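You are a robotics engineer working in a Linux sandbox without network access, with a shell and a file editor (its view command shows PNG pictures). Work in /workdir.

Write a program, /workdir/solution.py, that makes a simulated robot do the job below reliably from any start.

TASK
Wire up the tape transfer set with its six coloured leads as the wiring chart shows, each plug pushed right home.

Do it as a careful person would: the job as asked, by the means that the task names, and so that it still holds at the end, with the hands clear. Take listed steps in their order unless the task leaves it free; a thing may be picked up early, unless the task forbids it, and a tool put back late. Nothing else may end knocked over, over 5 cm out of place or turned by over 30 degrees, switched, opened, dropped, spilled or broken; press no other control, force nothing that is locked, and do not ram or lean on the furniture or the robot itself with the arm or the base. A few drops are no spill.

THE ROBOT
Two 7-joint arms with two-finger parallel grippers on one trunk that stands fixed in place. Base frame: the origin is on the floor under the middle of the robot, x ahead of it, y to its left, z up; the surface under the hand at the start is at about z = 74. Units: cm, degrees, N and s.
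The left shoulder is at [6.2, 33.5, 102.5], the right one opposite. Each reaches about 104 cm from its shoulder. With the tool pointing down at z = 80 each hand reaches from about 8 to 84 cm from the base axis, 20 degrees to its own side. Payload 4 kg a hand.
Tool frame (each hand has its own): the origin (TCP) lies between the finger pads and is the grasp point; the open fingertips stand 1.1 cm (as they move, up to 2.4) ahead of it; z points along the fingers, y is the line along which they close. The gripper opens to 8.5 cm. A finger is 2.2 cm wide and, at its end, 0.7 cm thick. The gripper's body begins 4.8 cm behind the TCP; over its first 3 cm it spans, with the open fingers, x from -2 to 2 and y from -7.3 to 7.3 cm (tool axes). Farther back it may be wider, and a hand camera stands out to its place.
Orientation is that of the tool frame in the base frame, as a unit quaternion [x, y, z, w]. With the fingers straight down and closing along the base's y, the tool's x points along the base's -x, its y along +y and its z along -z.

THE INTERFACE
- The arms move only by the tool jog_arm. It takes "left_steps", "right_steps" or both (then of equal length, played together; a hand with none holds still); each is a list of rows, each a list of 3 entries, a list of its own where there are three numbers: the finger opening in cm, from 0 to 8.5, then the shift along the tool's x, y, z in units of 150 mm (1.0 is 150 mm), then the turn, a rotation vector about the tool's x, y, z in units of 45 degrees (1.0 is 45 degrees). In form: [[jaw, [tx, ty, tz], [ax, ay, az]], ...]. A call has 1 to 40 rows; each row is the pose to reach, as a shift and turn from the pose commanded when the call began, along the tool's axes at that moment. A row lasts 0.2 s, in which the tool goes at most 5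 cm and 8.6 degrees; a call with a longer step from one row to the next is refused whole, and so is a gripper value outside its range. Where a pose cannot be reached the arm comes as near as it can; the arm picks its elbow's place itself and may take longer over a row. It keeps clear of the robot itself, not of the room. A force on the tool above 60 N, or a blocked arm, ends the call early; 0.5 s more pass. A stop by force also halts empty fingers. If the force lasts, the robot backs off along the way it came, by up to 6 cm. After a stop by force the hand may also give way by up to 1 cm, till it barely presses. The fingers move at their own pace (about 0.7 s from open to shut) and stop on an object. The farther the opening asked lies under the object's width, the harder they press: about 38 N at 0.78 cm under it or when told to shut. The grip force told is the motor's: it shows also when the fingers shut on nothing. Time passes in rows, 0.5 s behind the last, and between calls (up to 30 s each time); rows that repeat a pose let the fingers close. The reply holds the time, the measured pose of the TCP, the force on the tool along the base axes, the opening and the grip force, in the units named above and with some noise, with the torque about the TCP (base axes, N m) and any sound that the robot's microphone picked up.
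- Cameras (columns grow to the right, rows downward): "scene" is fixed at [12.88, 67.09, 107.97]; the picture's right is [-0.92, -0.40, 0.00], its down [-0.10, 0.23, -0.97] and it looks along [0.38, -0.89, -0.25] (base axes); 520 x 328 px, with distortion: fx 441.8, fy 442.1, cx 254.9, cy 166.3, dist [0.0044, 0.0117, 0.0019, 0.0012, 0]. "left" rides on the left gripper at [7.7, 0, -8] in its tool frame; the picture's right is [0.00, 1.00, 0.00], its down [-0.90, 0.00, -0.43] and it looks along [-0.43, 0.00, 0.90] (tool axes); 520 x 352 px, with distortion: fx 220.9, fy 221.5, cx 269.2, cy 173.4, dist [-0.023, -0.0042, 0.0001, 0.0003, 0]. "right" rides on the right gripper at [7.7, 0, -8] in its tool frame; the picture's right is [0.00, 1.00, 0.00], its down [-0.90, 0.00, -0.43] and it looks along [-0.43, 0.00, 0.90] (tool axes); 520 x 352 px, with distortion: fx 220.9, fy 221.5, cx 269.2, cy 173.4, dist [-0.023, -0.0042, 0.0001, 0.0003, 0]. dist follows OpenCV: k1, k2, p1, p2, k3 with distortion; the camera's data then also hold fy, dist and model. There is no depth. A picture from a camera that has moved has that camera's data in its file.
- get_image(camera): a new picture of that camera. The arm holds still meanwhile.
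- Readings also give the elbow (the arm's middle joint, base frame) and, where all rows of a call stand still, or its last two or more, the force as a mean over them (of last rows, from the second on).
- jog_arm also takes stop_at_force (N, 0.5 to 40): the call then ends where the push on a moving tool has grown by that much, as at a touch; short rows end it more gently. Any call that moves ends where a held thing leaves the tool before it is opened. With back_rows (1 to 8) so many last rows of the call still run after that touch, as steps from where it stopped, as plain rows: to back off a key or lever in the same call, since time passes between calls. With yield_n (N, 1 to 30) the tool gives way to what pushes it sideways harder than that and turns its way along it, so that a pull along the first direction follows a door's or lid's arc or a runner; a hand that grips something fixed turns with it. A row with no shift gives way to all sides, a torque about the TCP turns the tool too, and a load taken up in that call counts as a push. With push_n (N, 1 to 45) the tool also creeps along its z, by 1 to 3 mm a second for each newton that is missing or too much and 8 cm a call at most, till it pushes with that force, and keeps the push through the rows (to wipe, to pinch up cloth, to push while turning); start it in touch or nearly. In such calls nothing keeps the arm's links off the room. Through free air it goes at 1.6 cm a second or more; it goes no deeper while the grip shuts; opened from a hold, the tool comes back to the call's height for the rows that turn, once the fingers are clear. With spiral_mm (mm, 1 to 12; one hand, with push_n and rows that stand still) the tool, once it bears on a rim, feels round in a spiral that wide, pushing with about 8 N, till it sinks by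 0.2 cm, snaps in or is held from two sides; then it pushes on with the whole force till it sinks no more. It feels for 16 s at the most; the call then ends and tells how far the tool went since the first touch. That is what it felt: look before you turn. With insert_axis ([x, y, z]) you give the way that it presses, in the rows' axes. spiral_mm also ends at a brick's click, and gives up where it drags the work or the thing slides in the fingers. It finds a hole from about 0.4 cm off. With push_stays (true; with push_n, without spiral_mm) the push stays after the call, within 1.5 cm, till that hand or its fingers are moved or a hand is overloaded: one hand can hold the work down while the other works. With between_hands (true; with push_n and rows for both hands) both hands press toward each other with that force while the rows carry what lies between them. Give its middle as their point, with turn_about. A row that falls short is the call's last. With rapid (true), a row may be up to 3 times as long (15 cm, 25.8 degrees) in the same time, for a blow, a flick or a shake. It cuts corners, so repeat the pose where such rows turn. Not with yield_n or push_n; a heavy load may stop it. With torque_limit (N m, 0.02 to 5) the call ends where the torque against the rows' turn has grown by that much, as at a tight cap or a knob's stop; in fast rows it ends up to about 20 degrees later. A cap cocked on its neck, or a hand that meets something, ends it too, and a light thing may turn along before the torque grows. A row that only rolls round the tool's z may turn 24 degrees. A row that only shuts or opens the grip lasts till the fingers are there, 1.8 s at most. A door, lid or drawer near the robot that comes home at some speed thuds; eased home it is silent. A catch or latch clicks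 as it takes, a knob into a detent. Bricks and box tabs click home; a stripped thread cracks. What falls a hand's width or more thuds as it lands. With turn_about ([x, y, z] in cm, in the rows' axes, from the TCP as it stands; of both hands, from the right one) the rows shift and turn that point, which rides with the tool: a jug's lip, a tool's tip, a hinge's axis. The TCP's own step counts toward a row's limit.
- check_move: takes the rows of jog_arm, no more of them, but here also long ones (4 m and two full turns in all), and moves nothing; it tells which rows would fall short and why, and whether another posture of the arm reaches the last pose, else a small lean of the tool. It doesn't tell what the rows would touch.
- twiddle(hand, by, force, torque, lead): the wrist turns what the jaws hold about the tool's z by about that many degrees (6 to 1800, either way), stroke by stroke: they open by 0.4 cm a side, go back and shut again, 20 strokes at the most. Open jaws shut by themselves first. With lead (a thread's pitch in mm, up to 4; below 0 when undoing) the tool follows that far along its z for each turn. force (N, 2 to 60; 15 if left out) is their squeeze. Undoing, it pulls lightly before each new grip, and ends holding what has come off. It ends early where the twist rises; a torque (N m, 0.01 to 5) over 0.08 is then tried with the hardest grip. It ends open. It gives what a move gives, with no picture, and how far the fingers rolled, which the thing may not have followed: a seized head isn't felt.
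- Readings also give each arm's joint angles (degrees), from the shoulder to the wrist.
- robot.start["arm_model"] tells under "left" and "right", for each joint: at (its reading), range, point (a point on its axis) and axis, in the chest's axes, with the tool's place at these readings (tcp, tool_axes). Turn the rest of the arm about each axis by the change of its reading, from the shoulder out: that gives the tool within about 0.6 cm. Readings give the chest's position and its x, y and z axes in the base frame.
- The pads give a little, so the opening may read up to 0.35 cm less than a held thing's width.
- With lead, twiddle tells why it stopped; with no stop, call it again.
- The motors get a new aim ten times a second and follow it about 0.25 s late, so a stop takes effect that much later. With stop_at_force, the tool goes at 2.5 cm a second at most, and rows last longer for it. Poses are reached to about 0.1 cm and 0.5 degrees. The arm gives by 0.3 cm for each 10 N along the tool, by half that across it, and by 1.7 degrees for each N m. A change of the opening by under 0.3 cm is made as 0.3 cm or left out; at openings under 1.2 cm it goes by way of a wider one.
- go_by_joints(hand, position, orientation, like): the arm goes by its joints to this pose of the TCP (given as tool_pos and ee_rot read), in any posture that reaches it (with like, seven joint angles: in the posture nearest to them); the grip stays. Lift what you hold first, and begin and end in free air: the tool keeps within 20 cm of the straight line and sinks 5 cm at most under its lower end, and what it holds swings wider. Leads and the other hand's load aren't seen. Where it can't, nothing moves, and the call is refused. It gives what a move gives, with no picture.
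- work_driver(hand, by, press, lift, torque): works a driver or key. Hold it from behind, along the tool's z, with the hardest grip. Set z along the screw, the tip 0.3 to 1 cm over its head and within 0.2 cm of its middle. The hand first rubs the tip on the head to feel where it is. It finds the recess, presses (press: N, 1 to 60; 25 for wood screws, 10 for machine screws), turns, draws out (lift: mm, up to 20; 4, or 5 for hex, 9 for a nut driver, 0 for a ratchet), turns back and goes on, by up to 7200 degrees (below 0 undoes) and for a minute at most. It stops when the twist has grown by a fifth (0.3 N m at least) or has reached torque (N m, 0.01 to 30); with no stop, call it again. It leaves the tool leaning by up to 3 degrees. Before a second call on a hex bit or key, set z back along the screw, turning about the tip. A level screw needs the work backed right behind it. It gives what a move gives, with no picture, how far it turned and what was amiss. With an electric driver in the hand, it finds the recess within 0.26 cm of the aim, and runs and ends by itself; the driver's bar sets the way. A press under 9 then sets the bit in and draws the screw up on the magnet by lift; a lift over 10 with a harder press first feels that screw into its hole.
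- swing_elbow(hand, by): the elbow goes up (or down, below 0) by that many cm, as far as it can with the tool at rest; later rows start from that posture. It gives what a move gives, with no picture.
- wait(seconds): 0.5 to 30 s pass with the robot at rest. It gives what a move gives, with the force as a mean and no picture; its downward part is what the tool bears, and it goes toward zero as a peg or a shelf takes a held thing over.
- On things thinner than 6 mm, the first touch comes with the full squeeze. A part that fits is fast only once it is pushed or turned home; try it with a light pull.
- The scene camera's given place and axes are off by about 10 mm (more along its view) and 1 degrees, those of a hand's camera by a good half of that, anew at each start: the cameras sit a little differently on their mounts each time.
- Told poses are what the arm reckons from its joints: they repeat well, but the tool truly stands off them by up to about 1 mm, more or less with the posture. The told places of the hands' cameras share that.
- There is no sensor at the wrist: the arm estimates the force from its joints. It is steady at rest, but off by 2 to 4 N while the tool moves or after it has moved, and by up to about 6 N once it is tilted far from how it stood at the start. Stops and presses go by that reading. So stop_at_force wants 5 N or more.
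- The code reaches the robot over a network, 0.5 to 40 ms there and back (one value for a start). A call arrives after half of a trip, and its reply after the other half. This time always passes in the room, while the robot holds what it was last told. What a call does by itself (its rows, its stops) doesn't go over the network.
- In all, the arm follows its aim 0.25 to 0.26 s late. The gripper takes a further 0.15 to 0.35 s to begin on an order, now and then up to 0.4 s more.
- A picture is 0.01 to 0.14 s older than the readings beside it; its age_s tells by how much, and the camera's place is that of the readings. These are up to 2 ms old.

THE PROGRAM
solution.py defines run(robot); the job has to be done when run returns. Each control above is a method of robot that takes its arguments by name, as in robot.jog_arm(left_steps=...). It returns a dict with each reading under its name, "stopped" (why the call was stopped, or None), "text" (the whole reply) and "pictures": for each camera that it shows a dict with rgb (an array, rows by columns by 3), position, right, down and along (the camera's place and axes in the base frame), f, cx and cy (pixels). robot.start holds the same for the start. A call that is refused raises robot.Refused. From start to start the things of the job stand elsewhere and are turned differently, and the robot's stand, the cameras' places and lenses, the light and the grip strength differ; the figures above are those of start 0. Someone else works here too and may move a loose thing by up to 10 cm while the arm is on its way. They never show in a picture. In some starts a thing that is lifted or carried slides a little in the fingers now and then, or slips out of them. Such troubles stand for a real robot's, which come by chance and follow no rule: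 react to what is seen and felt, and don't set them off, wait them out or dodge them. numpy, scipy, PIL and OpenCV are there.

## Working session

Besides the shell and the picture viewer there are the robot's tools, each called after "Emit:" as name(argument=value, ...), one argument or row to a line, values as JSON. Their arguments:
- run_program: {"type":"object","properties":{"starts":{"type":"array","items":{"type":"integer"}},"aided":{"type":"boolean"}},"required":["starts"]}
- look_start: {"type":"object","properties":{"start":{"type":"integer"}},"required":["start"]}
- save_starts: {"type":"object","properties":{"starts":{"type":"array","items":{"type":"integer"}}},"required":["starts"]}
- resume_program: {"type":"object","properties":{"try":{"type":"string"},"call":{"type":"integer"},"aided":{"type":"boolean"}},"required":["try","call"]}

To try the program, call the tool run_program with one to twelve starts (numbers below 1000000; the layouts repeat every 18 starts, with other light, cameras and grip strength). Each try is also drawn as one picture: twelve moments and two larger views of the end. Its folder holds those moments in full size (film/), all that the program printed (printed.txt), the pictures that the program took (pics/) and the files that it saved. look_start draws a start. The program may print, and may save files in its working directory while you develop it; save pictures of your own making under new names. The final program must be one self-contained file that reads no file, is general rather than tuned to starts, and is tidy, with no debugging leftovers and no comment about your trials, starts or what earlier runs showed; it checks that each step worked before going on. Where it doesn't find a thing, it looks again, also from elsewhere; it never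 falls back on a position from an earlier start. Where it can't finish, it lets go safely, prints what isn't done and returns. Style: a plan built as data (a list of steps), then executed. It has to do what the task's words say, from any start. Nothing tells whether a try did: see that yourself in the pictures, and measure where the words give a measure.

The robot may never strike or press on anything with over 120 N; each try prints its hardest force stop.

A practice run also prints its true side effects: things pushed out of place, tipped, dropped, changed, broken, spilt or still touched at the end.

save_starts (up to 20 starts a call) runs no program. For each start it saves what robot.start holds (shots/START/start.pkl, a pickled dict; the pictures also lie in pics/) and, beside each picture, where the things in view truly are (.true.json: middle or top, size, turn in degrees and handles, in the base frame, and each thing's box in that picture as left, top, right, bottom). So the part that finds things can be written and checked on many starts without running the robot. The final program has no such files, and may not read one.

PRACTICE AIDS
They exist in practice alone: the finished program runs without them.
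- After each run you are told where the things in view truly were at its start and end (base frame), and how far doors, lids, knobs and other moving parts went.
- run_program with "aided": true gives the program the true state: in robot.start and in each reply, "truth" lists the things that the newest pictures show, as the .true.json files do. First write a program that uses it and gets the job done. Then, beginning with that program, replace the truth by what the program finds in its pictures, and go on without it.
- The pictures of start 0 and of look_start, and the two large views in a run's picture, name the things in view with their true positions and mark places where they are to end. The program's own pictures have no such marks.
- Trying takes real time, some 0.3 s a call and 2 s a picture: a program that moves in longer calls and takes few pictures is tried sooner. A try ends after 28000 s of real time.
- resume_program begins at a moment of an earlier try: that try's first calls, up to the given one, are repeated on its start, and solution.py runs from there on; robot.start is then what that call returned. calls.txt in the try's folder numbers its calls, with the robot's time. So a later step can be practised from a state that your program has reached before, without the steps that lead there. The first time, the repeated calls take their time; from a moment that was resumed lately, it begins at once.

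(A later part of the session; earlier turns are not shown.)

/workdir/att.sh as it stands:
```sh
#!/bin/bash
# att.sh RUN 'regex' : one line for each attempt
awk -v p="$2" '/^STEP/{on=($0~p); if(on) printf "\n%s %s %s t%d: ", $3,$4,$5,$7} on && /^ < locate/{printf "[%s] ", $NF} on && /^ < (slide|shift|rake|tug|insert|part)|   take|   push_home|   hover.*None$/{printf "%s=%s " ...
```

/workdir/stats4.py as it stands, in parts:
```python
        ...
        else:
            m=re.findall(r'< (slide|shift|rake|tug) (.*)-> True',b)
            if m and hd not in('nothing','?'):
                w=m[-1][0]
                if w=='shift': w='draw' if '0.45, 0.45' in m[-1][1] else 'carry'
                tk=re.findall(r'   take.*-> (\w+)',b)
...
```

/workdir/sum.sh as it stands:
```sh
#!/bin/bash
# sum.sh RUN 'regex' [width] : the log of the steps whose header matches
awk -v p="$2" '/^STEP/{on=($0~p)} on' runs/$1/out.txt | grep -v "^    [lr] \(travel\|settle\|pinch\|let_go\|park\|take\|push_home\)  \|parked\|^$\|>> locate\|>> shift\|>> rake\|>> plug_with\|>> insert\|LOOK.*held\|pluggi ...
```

View /workdir/v/m.png

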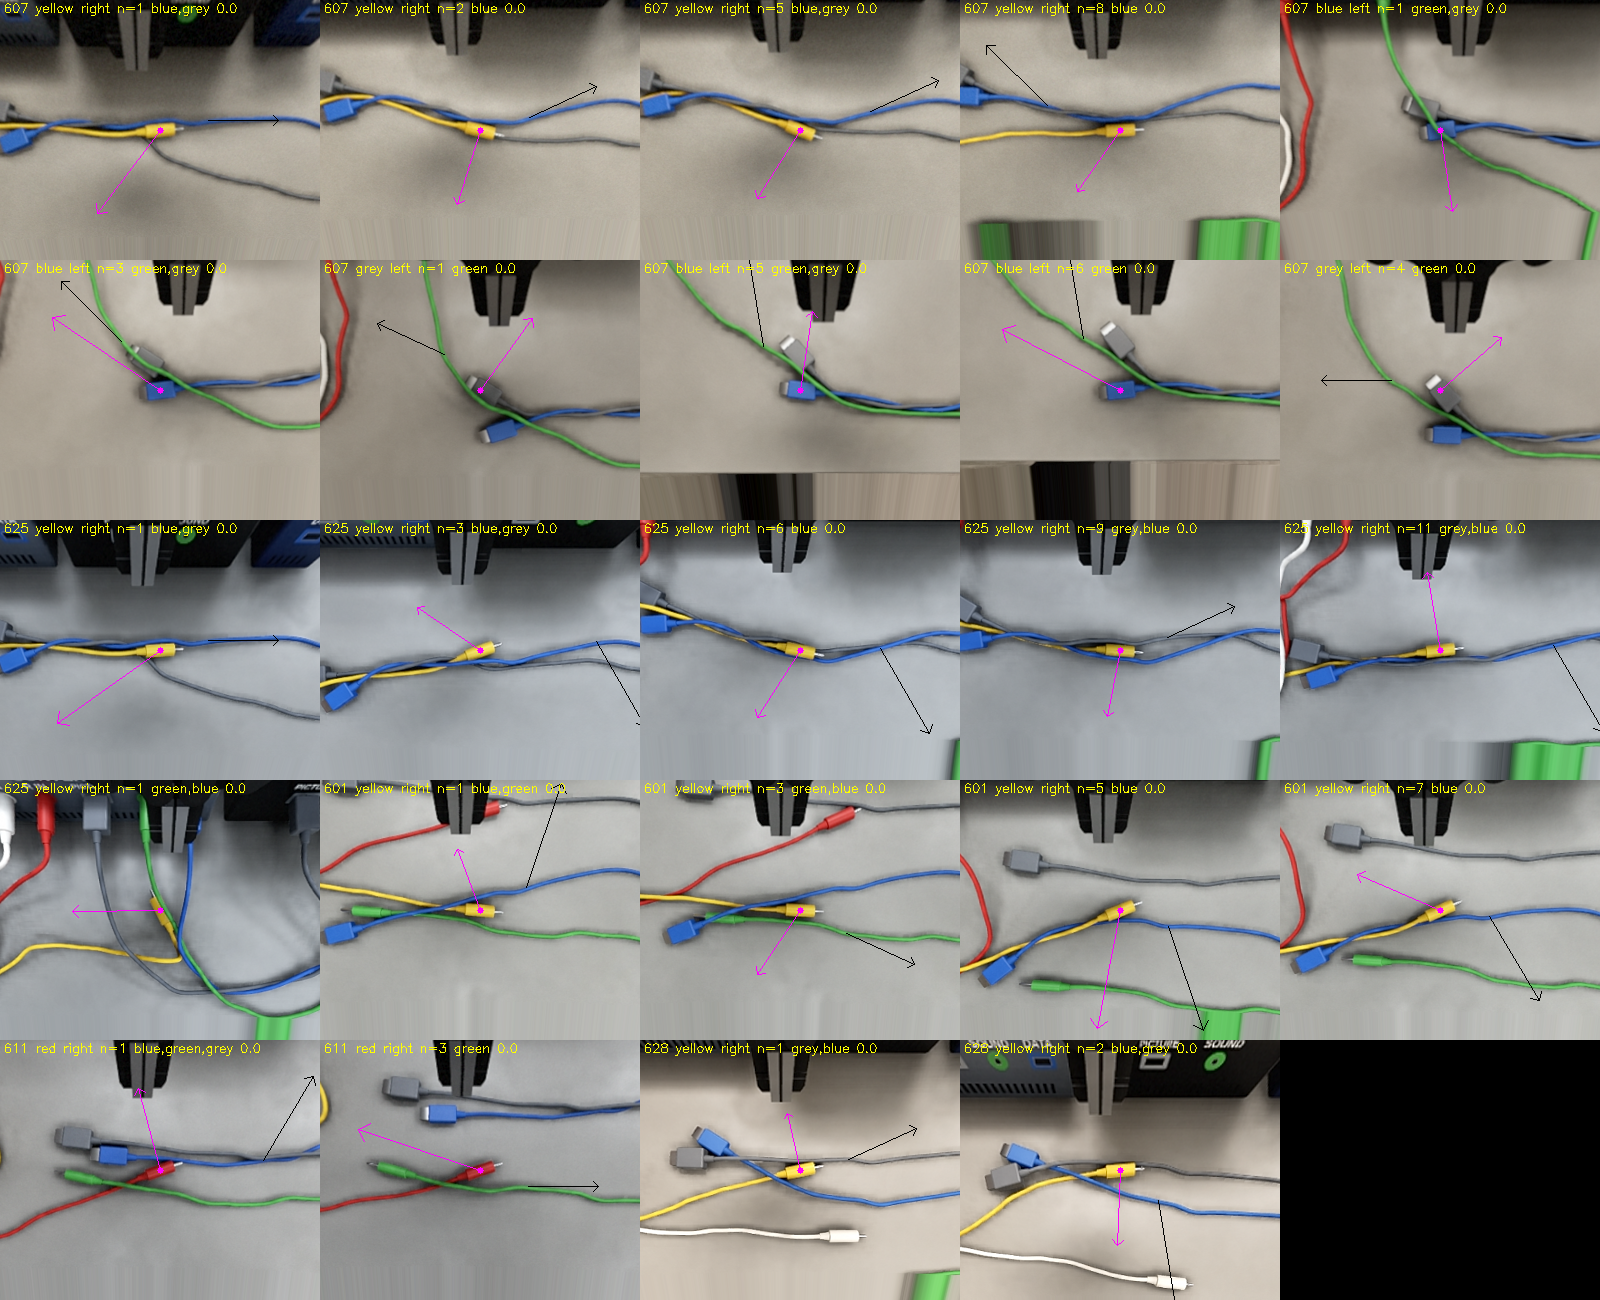

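Emit:
run_program(
  starts=[607,625,643,661,601,619,628,646,642,611,623,613],
  aided=true,
)

```text
start 607: the program ran to its end; ended at 2908 s after 1834 calls; force stops 0; side effects: none; picture: runs/028_start607/film.png
truly, at the start (base frame, cm): yellow lead middle [47.4, -0.7, 74.3]; yellow plug middle [47.2, 23.4, 74.6], turned 1.0 degrees; yellow plug middle [50.8, -24.3, 74.6], turned -158.0 degrees; white lead middle [33.1, -3.7, 74.3]; white plug middle [30.8, 20.3, 74.6], turned 5.0 degrees; white plug middle [35.2, -27.8, 74.6], turned -175.0 degrees; red lead middle [38.4, -3.1, 74.3]; red plug middle [38.3, 21.0, 74.6], turned 0.0 degrees; red plug middle [38.4, -27.3, 74.6], turned -180.0 degrees; grey lead middle [48.6, -9.2, 74.3]; grey plug middle [49.8, 14.5, 74.5], turned -7.0 degrees; grey plug middle [46.7, -32.9, 74.5], turned 170.0 degrees; green lead middle [32.9, -18.0, 74.2]; green plug middle [31.5, 6.3, 74.5], turned 3.0 degrees; green plug middle [34.3, -42.3, 74.5], turned -177.0 degrees; blue lead middle [50.7, -19.0, 74.4]
truly, at the end (base frame, cm): yellow lead middle [43.3, 8.9, 76.0]; yellow plug middle [55.1, 18.1, 78.0], turned -90.0 degrees; yellow plug middle [55.1, 5.5, 78.0], turned -90.0 degrees; white lead middle [42.6, 8.7, 75.9]; white plug middle [55.0, 14.7, 78.0], turned -91.0 degrees; white plug middle [55.1, 2.1, 78.0], turned -90.0 degrees; red lead middle [42.8, 5.1, 75.9]; red plug middle [55.1, 11.3, 78.0], turned -90.0 degrees; red plug middle [55.1, -1.3, 78.0], turned -90.0 degrees; grey lead middle [31.5, -57.4, 74.4]; grey plug middle [34.1, -33.8, 74.5], turned -20.0 degrees; grey plug middle [29.6, -81.3, 74.5], turned 174.0 degrees; green lead middle [38.9, -23.9, 75.0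]; green plug middle [55.4, -9.5, 78.0], turned -90.0 degrees; green plug middle [30.1, -46.0, 74.5], turned 170.0 degrees; blue lead middle [38.1, -52.1, 74.5]
CRASH ^^^^^^^^^^^^^^^^^^^^^^^^^^^^
  File "solution.py", line 1524, in g
    t = max(x.reply['time_s'] for x in job.arms.values()); assert t < CAP, 'cap'; log('\nSTEP', s.action.__name__, *a, 'n=%d' % n, 't', t)
                                                                  ^^^^^^^
AssertionError: cap

start 625: the program ran to its end; ended at 1281 s after 854 calls; force stops 0; side effects: none; picture: runs/028_start625/film.png
truly, at the start (base frame, cm): yellow lead middle [47.4, -0.7, 74.3]; yellow plug middle [47.3, 23.4, 74.6], turned 1.0 degrees; yellow plug middle [50.8, -24.3, 74.6], turned -158.0 degrees; white lead middle [33.1, -3.8, 74.3]; white plug middle [30.8, 20.3, 74.6], turned 5.0 degrees; white plug middle [35.2, -27.8, 74.6], turned -175.0 degrees; red lead middle [38.4, -3.2, 74.3]; red plug middle [38.3, 21.0, 74.6], turned 0.0 degrees; red plug middle [38.4, -27.3, 74.6], turned -180.0 degrees; grey lead middle [48.6, -9.2, 74.3]; grey plug middle [49.9, 14.5, 74.5], turned -7.0 degrees; grey plug middle [46.7, -33.0, 74.5], turned 170.0 degrees; green lead middle [32.9, -18.0, 74.2]; green plug middle [31.5, 6.3, 74.5], turned 3.0 degrees; green plug middle [34.3, -42.3, 74.5], turned -177.0 degrees; blue lead middle [50.7, -19.1, 74.4]
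truly, at the end (base frame, cm): yellow lead middle [42.7, 11.5, 75.6]; yellow plug middle [55.0, 18.1, 78.0], turned -91.0 degrees; yellow plug middle [55.1, 5.5, 78.0], turned -90.0 degrees; white lead middle [42.7, 8.4, 76.0]; white plug middle [55.1, 14.7, 78.0], turned -91.0 degrees; white plug middle [55.1, 2.1, 78.0], turned -90.0 degrees; red lead middle [42.7, 4.5, 75.9]; red plug middle [55.1, 11.3, 78.0], turned -90.0 degrees; red plug middle [55.1, -1.3, 78.0], turned -90.0 degrees; grey lead middle [44.1, -16.7, 75.9]; grey plug middle [55.1, -5.5, 78.0], turned -90.0 degrees; grey plug middle [55.1, -22.5, 78.0], turned -90.0 degrees; green lead middle [44.1, -21.2, 75.6]; green plug middle [55.3, -9.5, 78.0], turned -90.0 degrees; green plug middle [55.3, -27.5, 78.0], turned -89.0 degrees; blue lead middle [44.3, -24.0, 76.0]

start 643: the program ran to its end; ended at 1385 s after 929 calls; force stops 0; side effects: none; picture: runs/028_start643/film.png
truly, at the start (base frame, cm): yellow lead middle [47.4, -0.7, 74.3]; yellow plug middle [47.3, 23.4, 74.6], turned 1.0 degrees; yellow plug middle [50.8, -24.3, 74.6], turned -158.0 degrees; white lead middle [33.1, -3.8, 74.3]; white plug middle [30.8, 20.3, 74.6], turned 5.0 degrees; white plug middle [35.2, -27.8, 74.6], turned -175.0 degrees; red lead middle [38.4, -3.2, 74.3]; red plug middle [38.3, 21.0, 74.6], turned 0.0 degrees; red plug middle [38.4, -27.3, 74.6], turned -180.0 degrees; grey lead middle [48.6, -9.2, 74.3]; grey plug middle [49.9, 14.5, 74.5], turned -7.0 degrees; grey plug middle [46.7, -33.0, 74.5], turned 170.0 degrees; green lead middle [32.9, -18.0, 74.2]; green plug middle [31.5, 6.3, 74.5], turned 3.0 degrees; green plug middle [34.3, -42.3, 74.5], turned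 -177.0 degrees; blue lead middle [50.7, -19.1, 74.4]
truly, at the end (base frame, cm): yellow lead middle [43.2, 9.1, 75.7]; yellow plug middle [55.1, 18.1, 78.0], turned -90.0 degrees; yellow plug middle [55.0, 5.5, 78.0], turned -89.0 degrees; white lead middle [42.7, 8.8, 76.0]; white plug middle [55.1, 14.7, 78.0], turned -90.0 degrees; white plug middle [55.1, 2.1, 78.0], turned -90.0 degrees; red lead middle [43.0, 5.5, 75.7]; red plug middle [55.1, 11.3, 78.0], turned -90.0 degrees; red plug middle [55.1, -1.3, 78.0], turned -90.0 degrees; grey lead middle [43.8, -16.2, 76.1]; grey plug middle [55.0, -5.4, 78.0], turned -92.0 degrees; grey plug middle [55.1, -22.5, 78.0], turned -90.0 degrees; green lead middle [43.7, -19.8, 75.5]; green plug middle [55.3, -9.5, 78.0], turned -90.0 degrees; green plug middle [55.2, -27.5, 78.0], turned -89.0 degrees; blue lead middle [44.4, -24.0, 76.1]

start 661: the program ran to its end; ended at 1254 s after 834 calls; force stops 0; side effects: none; picture: runs/028_start661/film.png
truly, at the start (base frame, cm): yellow lead middle [47.4, -0.7, 74.3]; yellow plug middle [47.2, 23.4, 74.6], turned 1.0 degrees; yellow plug middle [50.8, -24.3, 74.6], turned -158.0 degrees; white lead middle [33.1, -3.7, 74.3]; white plug middle [30.8, 20.3, 74.6], turned 5.0 degrees; white plug middle [35.2, -27.8, 74.6], turned -175.0 degrees; red lead middle [38.4, -3.1, 74.3]; red plug middle [38.3, 21.0, 74.6], turned 0.0 degrees; red plug middle [38.4, -27.3, 74.6], turned -180.0 degrees; grey lead middle [48.6, -9.2, 74.3]; grey plug middle [49.8, 14.5, 74.5], turned -7.0 degrees; grey plug middle [46.7, -32.9, 74.5], turned 170.0 degrees; green lead middle [32.9, -18.0, 74.2]; green plug middle [31.5, 6.3, 74.5], turned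 3.0 degrees; green plug middle [34.3, -42.3, 74.5], turned -177.0 degrees; blue lead middle [50.7, -19.0, 74.4]
truly, at the end (base frame, cm): yellow lead middle [43.3, 8.7, 76.0]; yellow plug middle [55.1, 18.1, 78.0], turned -90.0 degrees; yellow plug middle [55.1, 5.5, 78.0], turned -90.0 degrees; white lead middle [42.6, 8.7, 75.9]; white plug middle [55.1, 14.7, 78.0], turned -91.0 degrees; white plug middle [55.1, 2.1, 78.0], turned -89.0 degrees; red lead middle [42.8, 5.8, 76.0]; red plug middle [55.1, 11.3, 78.0], turned -90.0 degrees; red plug middle [55.1, -1.3, 78.0], turned -89.0 degrees; grey lead middle [43.9, -16.2, 75.8]; grey plug middle [55.1, -5.5, 78.0], turned -90.0 degrees; grey plug middle [55.1, -22.5, 78.0], turned -90.0 degrees; green lead middle [43.1, -18.7, 75.9]; green plug middle [55.2, -9.5, 78.0], turned -90.0 degrees; green plug middle [55.3, -27.5, 78.0], turned -90.0 degrees; blue lead middle [44.7, -24.0, 75.6]

start 601: the program ran to its end; ended at 1231 s after 830 calls; force stops 0; side effects: none; picture: runs/028_start601/film.png
truly, at the start (base frame, cm): yellow lead middle [45.8, -1.6, 74.3]; yellow plug middle [53.0, 21.3, 74.6], turned -27.0 degrees; yellow plug middle [41.7, -25.3, 74.6], turned 170.0 degrees; white lead middle [34.7, 9.1, 74.3]; white plug middle [38.0, 33.0, 74.6], turned -8.0 degrees; white plug middle [31.2, -14.8, 74.6], turned 172.0 degrees; red lead middle [49.5, 5.0, 74.3]; red plug middle [46.9, 28.9, 74.6], turned 6.0 degrees; red plug middle [49.9, -19.1, 74.6], turned -177.0 degrees; grey lead middle [54.4, -11.2, 74.3]; grey plug middle [54.4, 12.9, 74.5], turned 0.0 degrees; grey plug middle [54.4, -35.3, 74.5], turned 180.0 degrees; green lead middle [39.0,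 -4.3, 74.2]; green plug middle [44.3, 19.5, 74.5], turned -13.0 degrees; green plug middle [33.8, -28.1, 74.5], turned 167.0 degrees; blue lead middle [47.2, -9.3, 74.4]
truly, at the end (base frame, cm): yellow lead middle [48.4, 14.3, 75.9]; yellow plug middle [60.1, 23.1, 78.0], turned -91.0 degrees; yellow plug middle [60.0, 10.5, 78.0], turned -89.0 degrees; white lead middle [47.7, 13.8, 75.9]; white plug middle [60.1, 19.7, 78.0], turned -90.0 degrees; white plug middle [60.1, 7.1, 78.0], turned -90.0 degrees; red lead middle [47.7, 9.3, 76.0]; red plug middle [60.1, 16.3, 78.0], turned -90.0 degrees; red plug middle [60.0, 3.7, 78.0], turned -90.0 degrees; grey lead middle [48.6, -10.4, 75.6]; grey plug middle [60.1, -0.5, 78.0], turned -90.0 degrees; grey plug middle [60.1, -17.5, 78.0], turned -90.0 degrees; green lead middle [48.1, -12.8, 75.9]; green plug middle [60.3, -4.5, 78.0], turned -90.0 degrees; green plug middle [60.3, -22.5, 78.0], turned -90.0 degrees; blue lead middle [48.9, -20.7, 75.6]

start 619: the program ran to its end; ended at 1254 s after 848 calls; force stops 0; side effects: none; picture: runs/028_start619/film.png
truly, at the start (base frame, cm): yellow lead middle [45.8, -1.6, 74.3]; yellow plug middle [53.0, 21.3, 74.6], turned -27.0 degrees; yellow plug middle [41.7, -25.3, 74.6], turned 170.0 degrees; white lead middle [34.7, 9.1, 74.3]; white plug middle [38.0, 33.0, 74.6], turned -8.0 degrees; white plug middle [31.2, -14.8, 74.6], turned 172.0 degrees; red lead middle [49.5, 5.0, 74.3]; red plug middle [46.9, 28.9, 74.6], turned 6.0 degrees; red plug middle [49.9, -19.1, 74.6], turned -177.0 degrees; grey lead middle [54.4, -11.2, 74.3]; grey plug middle [54.4, 12.9, 74.5], turned 0.0 degrees; grey plug middle [54.4, -35.3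, 74.5], turned 180.0 degrees; green lead middle [39.0, -4.3, 74.2]; green plug middle [44.3, 19.5, 74.5], turned -13.0 degrees; green plug middle [33.8, -28.1, 74.5], turned 167.0 degrees; blue lead middle [47.2, -9.3, 74.4]
truly, at the end (base frame, cm): yellow lead middle [48.4, 13.9, 76.1]; yellow plug middle [60.1, 23.1, 78.0], turned -90.0 degrees; yellow plug middle [60.1, 10.5, 78.1], turned -90.0 degrees; white lead middle [47.7, 14.0, 75.9]; white plug middle [60.1, 19.7, 78.0], turned -91.0 degrees; white plug middle [60.1, 7.1, 78.0], turned -89.0 degrees; red lead middle [47.6, 9.6, 75.9]; red plug middle [60.1, 16.3, 78.0], turned -90.0 degrees; red plug middle [60.0, 3.7, 78.0], turned -90.0 degrees; grey lead middle [48.5, -10.2, 75.7]; grey plug middle [60.1, -0.5, 78.0], turned -90.0 degrees; grey plug middle [60.1, -17.5, 78.0], turned -90.0 degrees; green lead middle [48.0, -12.8, 76.0]; green plug middle [60.2, -4.5, 78.0], turned -90.0 degrees; green plug middle [60.2, -22.5, 78.0], turned -90.0 degrees; blue lead middle [48.8, -20.2, 76.1]

start 628: the program ran to its end; ended at 1305 s after 856 calls; force stops 0; side effects: none; picture: runs/028_start628/film.png
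truly, at the start (base frame, cm): yellow lead middle [43.8, 11.9, 74.3]; yellow plug middle [41.4, 35.9, 74.6], turned 2.0 degrees; yellow plug middle [44.9, -12.1, 74.6], turned 180.0 degrees; white lead middle [40.7, 3.0, 74.3]; white plug middle [43.1, 27.0, 74.7], turned -3.0 degrees; white plug middle [37.0, -20.8, 74.6], turned 173.0 degrees; red lead middle [41.4, 14.3, 74.3]; red plug middle [46.2, 37.8, 74.6], turned -5.0 degrees; red plug middle [36.4, -9.2, 74.6], turned 168.0 degrees; grey lead middle [49.0, 5.0, 74.3]; grey plug middle [46.9, 29.0, 74.6], turned 11.0 degrees; grey plug middle [49.0, -19.0, 74.5], turned 179.0 degrees; green lead middle [32.6, -10.0, 74.2]; green plug middle [31.6, 14.3, 74.5], turned 2.0 degrees; green plug middle [33.6, -34.3, 74.5], turned -178.0 degrees; blue lead middle [47.1, 12.9, 74.3]
truly, at the end (base frame, cm): yellow lead middle [44.7, 17.2, 76.3]; yellow plug middle [55.1, 28.1, 78.0], turned -91.0 degrees; yellow plug middle [55.1, 15.5, 78.0], turned -89.0 degrees; white lead middle [43.3, 15.8, 76.0]; white plug middle [55.1, 24.7, 78.0], turned -90.0 degrees; white plug middle [55.1, 12.1, 78.0], turned -89.0 degrees; red lead middle [43.1, 13.8, 75.9]; red plug middle [55.0, 21.3, 78.0], turned -91.0 degrees; red plug middle [55.1, 8.7, 78.0], turned -90.0 degrees; grey lead middle [43.5, -5.3, 75.6]; grey plug middle [55.1, 4.5, 78.0], turned -90.0 degrees; grey plug middle [55.0, -12.5, 78.0], turned -89.0 degrees; green lead middle [43.1, -7.8, 75.9]; green plug middle [55.3, 0.5, 78.0], turned -90.0 degrees; green plug middle [55.3, -17.5, 78.0], turned -90.0 degrees; blue lead middle [43.9, -15.5, 75.9]

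start 646: the program ran to its end; ended at 1137 s after 765 calls; force stops 0; side effects: none; picture: runs/028_start646/film.png
truly, at the start (base frame, cm): yellow lead middle [43.8, 11.9, 74.3]; yellow plug middle [41.4, 35.9, 74.6], turned 2.0 degrees; yellow plug middle [44.9, -12.1, 74.6], turned -180.0 degrees; white lead middle [40.7, 3.1, 74.3]; white plug middle [43.1, 27.0, 74.7], turned -3.0 degrees; white plug middle [37.0, -20.8, 74.6], turned 173.0 degrees; red lead middle [41.3, 14.3, 74.3]; red plug middle [46.2, 37.8, 74.6], turned -5.0 degrees; red plug middle [36.4, -9.2, 74.6], turned 168.0 degrees; grey lead middle [49.0, 5.1, 74.3]; grey plug middle [46.9, 29.0, 74.6], turned 11.0 degrees; grey plug middle [49.0, -19.0, 74.5], turned 179.0 degrees; green lead middle [32.6, -10.0, 74.2]; green plug middle [31.6, 14.3, 74.5], turned 2.0 degrees; green plug middle [33.7, -34.3, 74.5], turned -178.0 degrees; blue lead middle [47.1, 12.9, 74.3]
truly, at the end (base frame, cm): yellow lead middle [43.6, 18.5, 76.0]; yellow plug middle [55.1, 28.1, 78.0], turned -91.0 degrees; yellow plug middle [55.0, 15.5, 78.0], turned -88.0 degrees; white lead middle [43.1, 16.5, 76.0]; white plug middle [55.0, 24.7, 78.0], turned -90.0 degrees; white plug middle [55.1, 12.1, 78.0], turned -89.0 degrees; red lead middle [42.9, 15.7, 76.0]; red plug middle [55.1, 21.3, 78.0], turned -91.0 degrees; red plug middle [55.1, 8.7, 78.0], turned -90.0 degrees; grey lead middle [43.2, -4.9, 75.8]; grey plug middle [55.1, 4.6, 78.0], turned -91.0 degrees; grey plug middle [55.1, -12.5, 78.0], turned -90.0 degrees; green lead middle [43.4, -7.2, 75.6]; green plug middle [55.3, 0.5, 78.0], turned -90.0 degrees; green plug middle [55.2, -17.5, 78.0], turned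 -90.0 degrees; blue lead middle [46.4, -12.8, 76.4]

start 642: the program ran to its end; ended at 1194 s after 802 calls; force stops 1, the hardest at 73 N; side effects: none; picture: runs/028_start642/film.png
truly, at the start (base frame, cm): yellow lead middle [47.8, 11.4, 74.3]; yellow plug middle [46.7, 35.5, 74.6], turned 2.0 degrees; yellow plug middle [48.6, -12.7, 74.6], turned -178.0 degrees; white lead middle [31.8, 7.0, 74.5]; white plug middle [35.9, 30.3, 74.6], turned -6.0 degrees; white plug middle [19.3, -11.9, 74.7], turned 119.0 degrees; red lead middle [28.3, 13.6, 74.3]; red plug middle [31.6, 37.6, 74.6], turned -8.0 degrees; red plug middle [24.8, -10.3, 74.6], turned 172.0 degrees; grey lead middle [44.0, 3.8, 74.4]; grey plug middle [49.0, 27.4, 74.6], turned -15.0 degrees; grey plug middle [39.1, -19.7, 74.6], turned 167.0 degrees; green lead middle [29.5, -8.9, 74.2]; green plug middle [29.4, 15.3, 74.5], turned -3.0 degrees; green plug middle [32.2, -33.1, 74.5], turned -175.0 degrees; blue lead middle [39.6, -9.6, 74.2]
truly, at the end (base frame, cm): yellow lead middle [38.0, 19.3, 76.1]; yellow plug middle [50.0, 28.1, 78.0], turned -90.0 degrees; yellow plug middle [50.1, 15.5, 78.0], turned -90.0 degrees; white lead middle [37.8, 18.2, 76.1]; white plug middle [50.1, 24.7, 78.0], turned -90.0 degrees; white plug middle [50.0, 12.1, 78.0], turned -89.0 degrees; red lead middle [37.8, 15.8, 76.1]; red plug middle [50.1, 21.3, 78.0], turned -91.0 degrees; red plug middle [50.1, 8.7, 78.0], turned -90.0 degrees; grey lead middle [38.3, -4.3, 76.0]; grey plug middle [50.1, 4.5, 78.0], turned -90.0 degrees; grey plug middle [50.1, -12.5, 78.0], turned -90.0 degrees; green lead middle [38.1, -8.5, 75.7]; green plug middle [50.3, 0.5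, 78.0], turned -90.0 degrees; green plug middle [50.3, -17.5, 78.0], turned -90.0 degrees; blue lead middle [40.4, -13.1, 76.0]

start 611: the program ran to its end; ended at 1216 s after 792 calls; force stops 0; side effects: none; picture: runs/028_start611/film.png
truly, at the start (base frame, cm): yellow lead middle [45.1, -10.6, 74.3]; yellow plug middle [42.7, 13.4, 74.6], turned 5.0 degrees; yellow plug middle [48.7, -34.5, 74.6], turned -167.0 degrees; white lead middle [27.8, -19.8, 74.3]; white plug middle [29.1, 4.4, 74.6], turned -3.0 degrees; white plug middle [26.4, -43.9, 74.6], turned 177.0 degrees; red lead middle [35.7, -3.9, 74.3]; red plug middle [38.4, -27.9, 74.6], turned -173.0 degrees; grey lead middle [51.6, -18.7, 74.3]; grey plug middle [49.8, 5.3, 74.5], turned 4.0 degrees; grey plug middle [53.3, -42.8, 74.5], turned -176.0 degrees; green lead middle [34.5, -13.2, 74.3]; green plug middle [37.8, 10.8, 74.5], turned -18.0 degrees; green plug middle [34.1, -37.5, 74.5], turned 180.0 degrees; blue lead middle [44.8, -30.1, 74.2]; blue plug middle [39.3, -6.6, 74.4], turned 13.0 degrees
truly, at the end (base frame, cm): yellow lead middle [42.9, 0.0, 75.9]; yellow plug middle [55.0, 8.1, 78.0], turned -90.0 degrees; yellow plug middle [55.1, -4.5, 78.0], turned -90.0 degrees; white lead middle [42.7, -0.6, 76.1]; white plug middle [55.1, 4.7, 78.0], turned -90.0 degrees; white plug middle [55.1, -7.9, 78.0], turned -90.0 degrees; red lead middle [42.6, -5.5, 75.9]; red plug middle [55.1, 1.3, 78.0], turned -90.0 degrees; red plug middle [55.1, -11.3, 78.0], turned -90.0 degrees; grey lead middle [43.5, -25.3, 75.8]; grey plug middle [55.1, -15.5, 78.0], turned -90.0 degrees; grey plug middle [55.1, -32.5, 78.0], turned -90.0 degrees; green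 lead middle [43.0, -27.8, 76.0]; green plug middle [55.4, -19.5, 78.0], turned 90.0 degrees; green plug middle [55.4, -37.5, 78.0], turned 90.0 degrees; blue lead middle [43.9, -35.3, 75.8]

start 623: the program ran to its end; ended at 1362 s after 852 calls; force stops 0; side effects: none; picture: runs/028_start623/film.png
truly, at the start (base frame, cm): yellow lead middle [47.7, -15.9, 74.3]; yellow plug middle [46.3, 8.2, 74.6], turned 3.0 degrees; yellow plug middle [48.9, -40.1, 74.6], turned -177.0 degrees; white lead middle [33.2, -7.5, 74.3]; white plug middle [35.2, 16.6, 74.6], turned -5.0 degrees; white plug middle [31.1, -31.5, 74.6], turned 175.0 degrees; red lead middle [42.7, -19.9, 74.3]; red plug middle [41.9, 4.2, 74.6], turned 2.0 degrees; red plug middle [43.4, -44.1, 74.6], turned -178.0 degrees; grey lead middle [56.5, -18.1, 74.3]; grey plug middle [57.8, 5.9, 74.5], turned -1.0 degrees; grey plug middle [54.8, -42.1, 74.5], turned 175.0 degrees; green lead middle [35.0, -28.9, 74.2]; green plug middle [36.9, -4.6, 74.5], turned -4.0 degrees; green plug middle [33.1, -53.2, 74.5], turned 175.0 degrees; blue lead middle [58.9, -28.6, 74.2]
truly, at the end (base frame, cm): yellow lead middle [48.4, -0.8, 75.9]; yellow plug middle [60.1, 8.1, 78.0], turned -90.0 degrees; yellow plug middle [60.1, -4.5, 78.0], turned -89.0 degrees; white lead middle [47.7, -0.9, 76.1]; white plug middle [60.1, 4.7, 78.0], turned -90.0 degrees; white plug middle [60.1, -7.9, 78.0], turned -90.0 degrees; red lead middle [47.6, -5.1, 75.9]; red plug middle [60.1, 1.3, 78.0], turned -90.0 degrees; red plug middle [60.1, -11.3, 78.0], turned -90.0 degrees; grey lead middle [48.0, -24.0, 75.9]; grey plug middle [60.1, -15.5, 78.0], turned -90.0 degrees; grey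 plug middle [60.0, -32.5, 78.0], turned -90.0 degrees; green lead middle [48.3, -28.9, 75.7]; green plug middle [60.3, -19.5, 78.0], turned -90.0 degrees; green plug middle [60.3, -37.5, 78.0], turned -89.0 degrees; blue lead middle [48.9, -35.8, 76.0]

start 613: the program ran to its end; ended at 1099 s after 746 calls; force stops 0; side effects: none; picture: runs/028_start613/film.png
truly, at the start (base frame, cm): yellow lead middle [38.2, 6.3, 74.3]; yellow plug middle [36.1, 30.3, 74.6], turned 5.0 degrees; yellow plug middle [40.2, -17.8, 74.6], turned -175.0 degrees; white lead middle [26.6, -3.8, 74.4]; white plug middle [24.5, 20.0, 74.6], turned 2.0 degrees; white plug middle [35.5, -25.3, 74.6], turned -139.0 degrees; red lead middle [36.5, -4.6, 74.3]; red plug middle [34.4, 19.5, 74.6], turned 4.0 degrees; red plug middle [38.1, -28.6, 74.6], turned -176.0 degrees; grey lead middle [46.2, -17.4, 74.3]; grey plug middle [46.6, 6.7, 74.5], turned -1.0 degrees; grey plug middle [45.8, -41.5, 74.5], turned 179.0 degrees; green lead middle [26.4, -18.3, 74.2]; green plug middle [27.0, 6.1, 74.5], turned -1.0 degrees; green plug middle [25.8, -42.6, 74.5], turned 179.0 degrees; blue lead middle [34.8, -13.6, 74.3]
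truly, at the end (base frame, cm): yellow lead middle [38.2, 10.3, 75.7]; yellow plug middle [50.1, 18.1, 78.0], turned -90.0 degrees; yellow plug middle [50.1, 5.5, 78.0], turned -90.0 degrees; white lead middle [37.7, 8.8, 76.1]; white plug middle [50.1, 14.7, 78.0], turned -89.0 degrees; white plug middle [50.1, 2.1, 78.1], turned -87.0 degrees; red lead middle [38.6, 2.1, 75.7]; red plug middle [50.1, 11.3, 78.0], turned -90.0 degrees; red plug middle [50.1, -1.3, 78.0], turned -90.0 degrees; grey lead middle [38.5, -15.4, 75.6]; grey plug middle [50.1, -5.5, 78.0], turned -90.0 degrees; grey plug middle [50.1, -22.5, 78.0], turned -90.0 degrees; green lead middle [38.1, -17.8, 76.0]; green plug middle [50.3, -9.5, 78.0], turned -90.0 degrees; green plug middle [50.3, -27.5, 78.0], turned -90.0 degrees; blue lead middle [38.9, -25.4, 75.9]
```

```bash
cd /workdir; sed -i "s/(slide|shift|rake|tug) (.\*)-> True/(slide|shift|rake|tug|part) (.*)-> True/; s/if w=='shift': w='draw' if '0.45, 0.45' in m\[-1\]\[1\] else 'carry'/if w=='shift': w='draw' if '0.45, 0.45' in m[-1][1] else 'wide' if m[-1][1].rstrip().endswith('8.00]') else 'carry'/" stats4.py; python stats4.py 028 | cut -c1-900; ./att.sh 028_start607 'plug_in|pull_aside.*n=[1-9]' | cut -c1-150; grep -h "FAIL" runs/028_start642/out.txt | sed 's/  */ /g' | cut -c1-330
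```

```text
028_start601 7 [(('yellow', 'right'), 5)]
028_start607 13 [(('yellow', 'left'), 4)]
028_start613 1 [(('green', 'right'), 4)]
028_start619 7 [(('yellow', 'right'), 4)]
028_start625 13 [(('yellow', 'left'), 4), (('blue', 'left'), 5)]
028_start628 16 [(('yellow', 'right'), 5)]
028_start642 12 [(('grey', 'left'), 6)]
028_start643 13 [(('yellow', 'left'), 4), (('blue', 'left'), 7)]
028_start646 16 [(('grey', 'right'), 4)]
028_start661 13 [(('blue', 'left'), 4)]
('flat', 'later', 'nothing') {'home1': 4}
('plain', 'first', 'nothing') {'home1': 78, 'rim': 1, 'nohover': 2, 'home2': 2}
('plain', 'later', 'nothing') {'home1': 55, 'amiss': 3, 'notake': 2}
('cord', 'carry', '') freed 0 not 4
('cord', 'carry', 'False') freed 1 not 0
('cord', 'carry', 'True') freed 12 not 9
('cord', 'draw', 'True') freed 4 not 0
('cord', 'part', 'True') freed 4 not 4
('cord', 'rake', '') freed 1 not 0
('cord', 'slide', '') freed 2 not 0
('cord', 'wide', '') freed 0 not 3
('cord', 'wide', 'True') freed 3 not 2
('more', 'draw', 'True') freed 6 not 1
('more', 'part', 'True') freed 2 not 3
('more', 'slide', '') freed 4 not 4
('more', 'tug', 'True') freed 0 not 3
('more', 'wide', '') freed 0 not 3
028_start601 blue left 0 nothing  rim; 028_start601 green right 0 nothing  home2; 028_start625 grey left 1 nothing  amiss; 028_start625 grey left 2 nothing  amiss; 028_start628 yellow right 4 nothing  amiss; 028_start643 blue left 2 nothing  notake; 028_start643 blue left 3 nothing  notake; 028_start661 green left 0 nothing  home2; 

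grey n=1 t t0: [0.80)] 
green n=1 t t0: [0.99)] 
red left n=0 t177: [0.99)] nothing take=True push_home=home insert=True 
white left n=0 t218: [1.00)] nothing take=True push_home=home insert=True 
yellow left n=0 t260: [0.78)] cord 
yellow left n=1 t264: [0.79)] cord hover=None shift=True 
yellow left n=2 t274: [0.78)] cord part=False hover=None shift=True 
yellow left n=3 t285: [0.79)] cord part=False slide=False take=True shift=True 
yellow left n=4 t317: [0.98)] nothing take=True push_home=home insert=True 
yellow right n=0 t366: [0.98)] cord 
white right n=0 t374: [0.99)] nothing take=True push_home=home insert=True 
grey n=1 t t0: [0.66)] 
red right n=0 t480: [0.99)] nothing take=True push_home=home insert=True 
yellow right n=1 t573: [1.00)] cord take=True shift=True 
yellow right n=2 t607: [1.00)] cord take=True part=True 
yellow right n=3 t642: [1.00)] nothing take=True push_home=home insert=True 
blue left n=0 t2460: [0.98)] cord 
green left n=0 t2476: [0.99)] nothing take=True push_home=home insert=True 
grey left n=0 t2527: [None] 
blue left n=1 t2613: [0.97)] cord shift=False part=False shift=False slide=False shift=False FAIL(rake) rake=True 
blue left n=2 t2635: [0.98)] nothing insert=False insert=False take=False shift=True 
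blue left n=3 t2667: [0.98)] nothing insert=False insert=False shift=False FAIL(rake) rake=True 
grey left n=1 t2692: tug=False [None] 
grey left n=2 t2792: take=True tug=True [None] 
 l pinch FAIL [-17.24 -34.39 77.32 69.83 -0.39 -0.56] e [0. 0. 0. 0. 0. 0.] F [-0.5 1.1 1.5] w 1.08 q [52 43 -3 99 3 37 53] stops so far: 1, the hardest at 73 N stopped in row 1 (left hand): the force on the tool passed its limit at 73 N (the readings are from after the stop); the commanded pose is now the measured one t 931.4
```

```bash
cd /workdir && grep -h "^DONE\|^AGAIN" runs/028_start607/out.txt | awk '{printf "%s; ", $0}' | sed 's/took //g' | cut -c600-2600; echo; ./sum.sh 028_start607 'pull_aside grey n=[0-3] t (6[89]|7)' 170 | grep -v "loose_plugs\|cord_grip\|carrying_grip" | head -40;  awk '/^STEP/{on=($0~"plug_in grey left")} on' runs/028_start642/out.txt | grep -B12 -A3 "73 N" | sed 's/  */ /g' | cut -c1-160 | head -24
```

```text
E pull_aside grey 1 5; DONE plug_in red right 0 42; DONE pull_aside grey 0 7; DONE pull_aside blue 0 36; DONE pull_aside green 0 10; AGAIN plug_in yellow right 1 34; AGAIN plug_in yellow right 2 35; DONE plug_in yellow right 3 50; DONE pull_aside grey 0 8; DONE pull_aside blue 0 9; DONE pull_aside green 0 5; AGAIN draw_out grey 0 90; DONE draw_out blue 0 6; DONE draw_out green 0 5; AGAIN draw_out grey 1 132; AGAIN draw_out grey 2 113; AGAIN draw_out grey 3 95; AGAIN draw_out grey 4 92; AGAIN draw_out grey 5 95; AGAIN draw_out grey 6 123; AGAIN draw_out grey 7 125; AGAIN draw_out grey 8 95; AGAIN draw_out grey 9 118; AGAIN draw_out grey 10 110; AGAIN draw_out grey 11 98; AGAIN draw_out grey 12 108; AGAIN draw_out grey 13 103; AGAIN draw_out grey 14 104; AGAIN draw_out grey 15 136; AGAIN plug_in blue left 0 16; DONE plug_in green left 0 51; AGAIN plug_in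 grey left 0 86; AGAIN plug_in blue left 1 22; AGAIN plug_in blue left 2 31; AGAIN plug_in blue left 3 25; AGAIN plug_in grey left 1 100; AGAIN plug_in grey left 2 116; 

STEP pull_aside grey n=0 t 692.8
 < locate [0, grey, right] -> Plug(grey, [-14.04 -77.21], -124.04, 0.70)
DONE pull_aside grey 0 took 8
 l travel [-17.47 -34.2 82.85 68.42 0. 0. ] e [ 0.11 0.02 0. 0.01 -0.28 0.19] F [0.5 0.7 2.9] w 3.0 q t 920.3
 LOOK 130 hover
 hover [Grip(left, [-17.47 -34.2 76.85 68.42 0. 0. ], 3.00, 2.00, 1.10), Plug(grey, [-17.36 -33.92], 68.42, 0.71)] -> Grip(left, [-17.54 -34.24 76.85 69.94 0. 0
 l take [-17.54 -34.24 78.35 69.94 0. 0. ] e [ 0.07 0.05 0.03 0.14 -0.25 0.04] F [-0. 0.1 1.8] w 3.0 q t 921.8
 l settle [-17.54 -34.24 78.35 69.94 0. 0. ] e [ 0.09 -0.05 0.02 0.14 0.35 -0.1 ] F [-1.1 0.1 1.5] w 3.0 q t 922.7
 l settle [-17.54 -34.24 78.35 69.94 0. 0. ] e [-0.06 0.01 -0.02 0.05 -0.16 -0.03] F [-1.6 -0.3 1.7] w 3.0 q t 923.7
 l settle [-17.54 -34.24 78.35 69.94 0. 0. ] e [-0.05 0.01 -0.02 0.05 -0.16 -0.03] F [-1.7 -0.2 1.5] w 3.0 q t 924.6
 l take [-17.54 -34.24 77.4 69.94 0. 0. ] e [-0.02 0.07 -0.02 0.05 -0.16 -0.03] F [-1.9 -0.4 2.2] w 3.0 q t 925.7
 l pinch [-17.54 -34.24 76.65 69.94 0. 0. ] e [-0.04 0.09 -0.02 0.05 -0.16 -0.03] F [-2. -1. 2.6] w 3.0 q t 927.0
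 l pinch [-17.54 -34.24 76.9 69.94 0. 0. ] e [-0.01 0.07 -0.06 0.05 -0.16 -0.03] F [-2.2 -0.5 1.2] w 3.0 q t 928.0
 l pinch [-17.54 -34.24 76.9 69.94 -0. 0. ] e [-0.01 0.07 0.06 0.05 -0.16 -0.03] F [-2.4 -0.2 1.1] w 2.61 q t 929.1
 l pinch [-17.54 -34.24 76.9 69.94 -0. 0. ] e [ 0. 0.06 0.03 0.05 -0.16 -0.03] F [-2.1 -0.5 1.4] w 2.28 q t 930.2
 l pinch FAIL [-17.24 -34.39 77.32 69.83 -0.39 -0.56] e [0. 0. 0. 0. 0. 0.] F [-0.5 1.1 1.5] w 1.08 q [52 43 -3 99 3 37 53] stops so far: 1, the hardest at 73 N
 l let_go [-17.24 -34.39 77.32 69.83 -0.39 -0.56] e [ 0.04 0.01 -0. 0. -0.07 -0.09] F [-0.7 1.2 1.4] w 3.03 q stops so far: 1, the hardest at 73 N t 932.7
 l let_go [-17.24 -34.39 83.32 69.83 -0.39 -0.56] e [ 0.02 0.05 0.02 0.09 -0.07 -0.09] F [-0.4 0.1 -0.1] w 3.03 q stops so far: 1, the hardest at 73 N t 933.9
 l let_go [-17.24 -34.39 83.32 69.83 -0.39 -0.56] e [ 0.01 0.05 -0. 0.09 -0.07 -0.09] F [-0.5 0.1 0.5] w 0.0 q stops so far: 1, the hardest at 73 N t 935.4
 take [Grip(left, [-17.54 -34.24 76.85 69.94 0. 0. ], 3.00, 2.00, 1.10), .] -> False
 < shift [Plug(grey, [-17.36 -33.92], 68.42, 0.71), Grip(left, [-17.47 -34.2 76.85 68.42 0. 0. ], 3.00, 2.00, 1.10), [-17.36 -33.92]] -> True
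AGAIN plug_in grey left 5 took 24

STEP plug_in grey left n=6 t 935.4
>> locate [6, grey, left]
 l travel [-11.58 -33.92 98.74 0. -2. 0. ] e [-0. 0.06 -0.05 0.37 -0.18 0.01] F [-0.2 1.4 1.1] w 0.0 q stops so far: 1, the hardest at 73 N t 938.5
 LOOK 131 map_from
```

View /workdir/runs/028_start607/film.png

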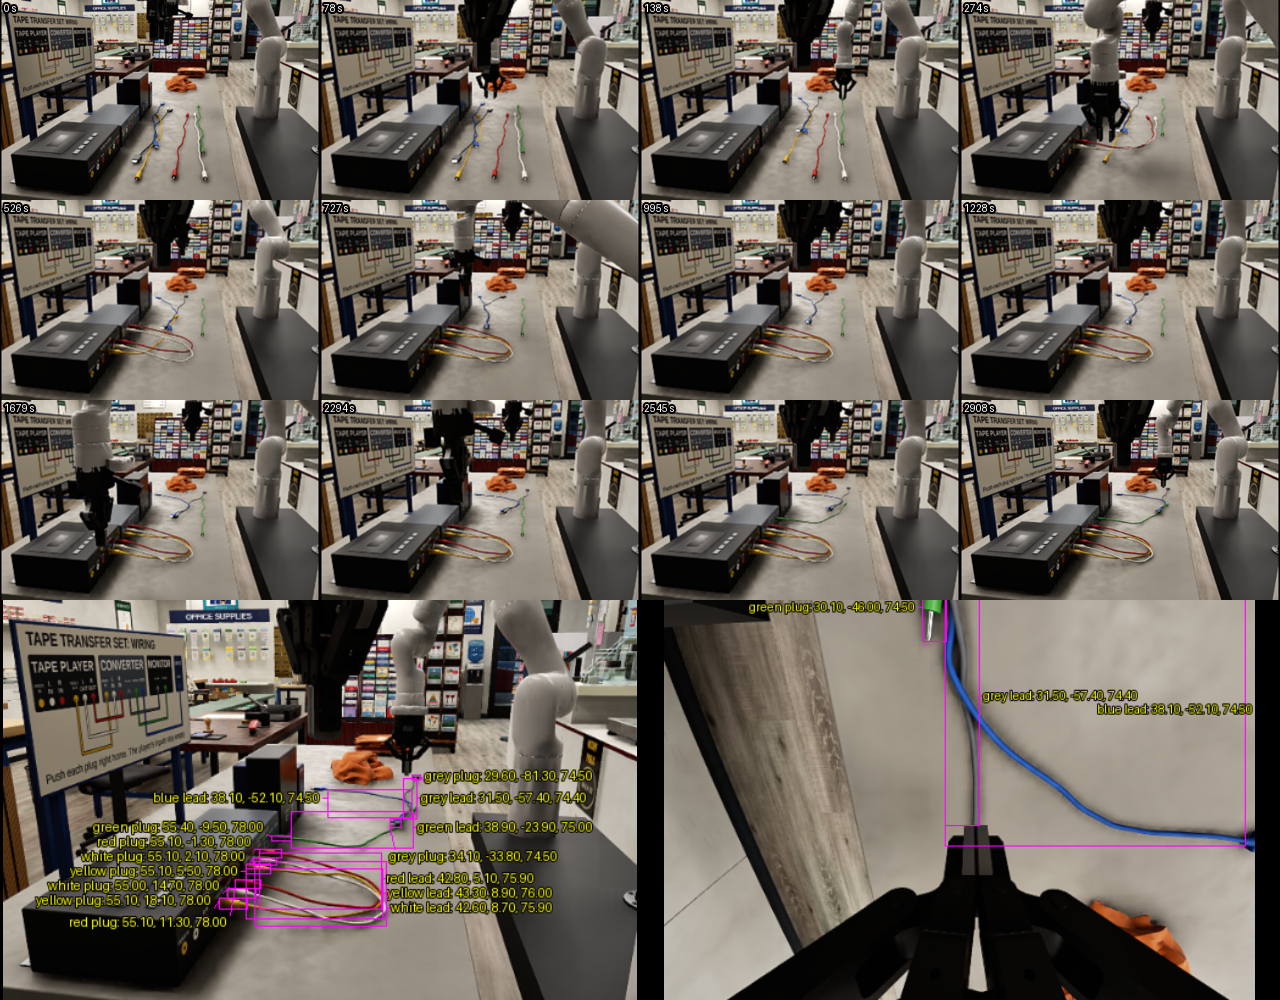

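```bash
cd /workdir && cat > w2.py <<'E'
import re,glob,sys,numpy as np,collections
D=collections.defaultdict(list)
for d in sorted(sum((glob.glob('runs/%s_*'%p) for p in sys.argv[1:]),[])):
    try: B=open(d+'/out.txt').read().split('\nSTEP ')[1:]
    except: continue
    for b in B:
        g=re.search(r'   take \[Grip\(\w+, \[(.*?)\], (\S+), (\S+),.*-> (\w+)',b)
        w=[float(x) for x in re.findall(r'[lr] pinch .*? w (\S+)',b)]
        if g and len(w)==5: D[float(g.group(3)),g.group(4)].append((w[3]-float(g.group(3))-.15,w[4]-float(g.group(3))))
for k in sorted(D):
    A=np.array(D[k]); print(k,len(A),np.percentile(A[:,0],[0,5,50,95,99,100]).round(2), np.percentile(A[:,1],[0,5,50,95,100]).round(2) if k[1]=='True' else A.round(2).tolist()[:8])
E
python w2.py 024 026 027 028 | cut -c1-220; awk '/^STEP/{on=($0~"draw_out grey n=[01] ")} on' runs/028_start607/out.txt | grep "LOOK\|loose\|tug\|cord_grip\|drag" | sed 's/  */ /g' | awk '/LOOK/{printf "L%s ",$2; next} {print}' | grep -v "> \[\]$" | cut -c1-200 | head -24
```

```text
(0.45, 'False') 15 [-0.09 -0.08 -0.01  0.06  0.06  0.06] [[-0.07, -0.45], [0.06, 0.21], [0.04, -0.45], [0.04, -0.45], [0.04, -0.45], [-0.05, -0.45], [-0.01, -0.45], [-0.09, -0.45]]
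(0.45, 'True') 102 [-0.13 -0.07  0.01  0.07  0.12  0.12] [-0.34 -0.26 -0.15 -0.09  0.08]
(1.0, 'True') 155 [-0.16 -0.07  0.05  0.07  0.07  0.07] [-0.06 -0.04 -0.01  0.01  0.01]
(1.2, 'False') 5 [-0.03 -0.02  0.1   0.12  0.12  0.12] [[0.1, -0.91], [-0.03, -1.2], [0.04, -1.2], [0.12, -0.88], [0.12, -0.99]]
(1.2, 'True') 363 [-0.15  0.04  0.05  0.06  0.09  0.14] [-0.09 -0.05 -0.01  0.02  0.02]
(1.65, 'False') 3 [0.   0.   0.   0.1  0.11 0.11] [[0.11, -0.46], [0.0, -1.65], [0.0, -1.65]]
(1.65, 'True') 171 [-0.13 -0.02  0.    0.01  0.03  0.05] [0.01 0.01 0.03 0.08 0.1 ]
(2.0, 'False') 1 [0.13 0.13 0.13 0.13 0.13 0.13] [[0.13, -0.92]]
(2.0, 'True') 180 [-0.08  0.03  0.05  0.06  0.06  0.13] [-0.02 -0.02  0.    0.01  0.05]
L140  loose_plugs [., grey, left] -> [Plug(grey, [ -1.16 -68.62], 110.19, 0.32)]
L145  loose_plugs [., grey, left] -> [Plug(grey, [ -1.11 -69.05], 112.40, 0.31)]
>> tug [grey, left, 1]
L148  cord_grip [., grey, left, arr(55, 2), arr(55,)] -> Grip(right, [ -7.5 -62.3 76.4 -110. 0. 0. ], 1.50, 0.45, 0.45)
 r drag [ -12.3 -68.18 78.9 -110. 0. 0. ] e [ 0.01 -0.06 0.01 0.05 -0.32 -0.06] F [0.3 1.9 0.2] w 0.29 q t 940.6
 < tug [grey, left, 1] -> True
```

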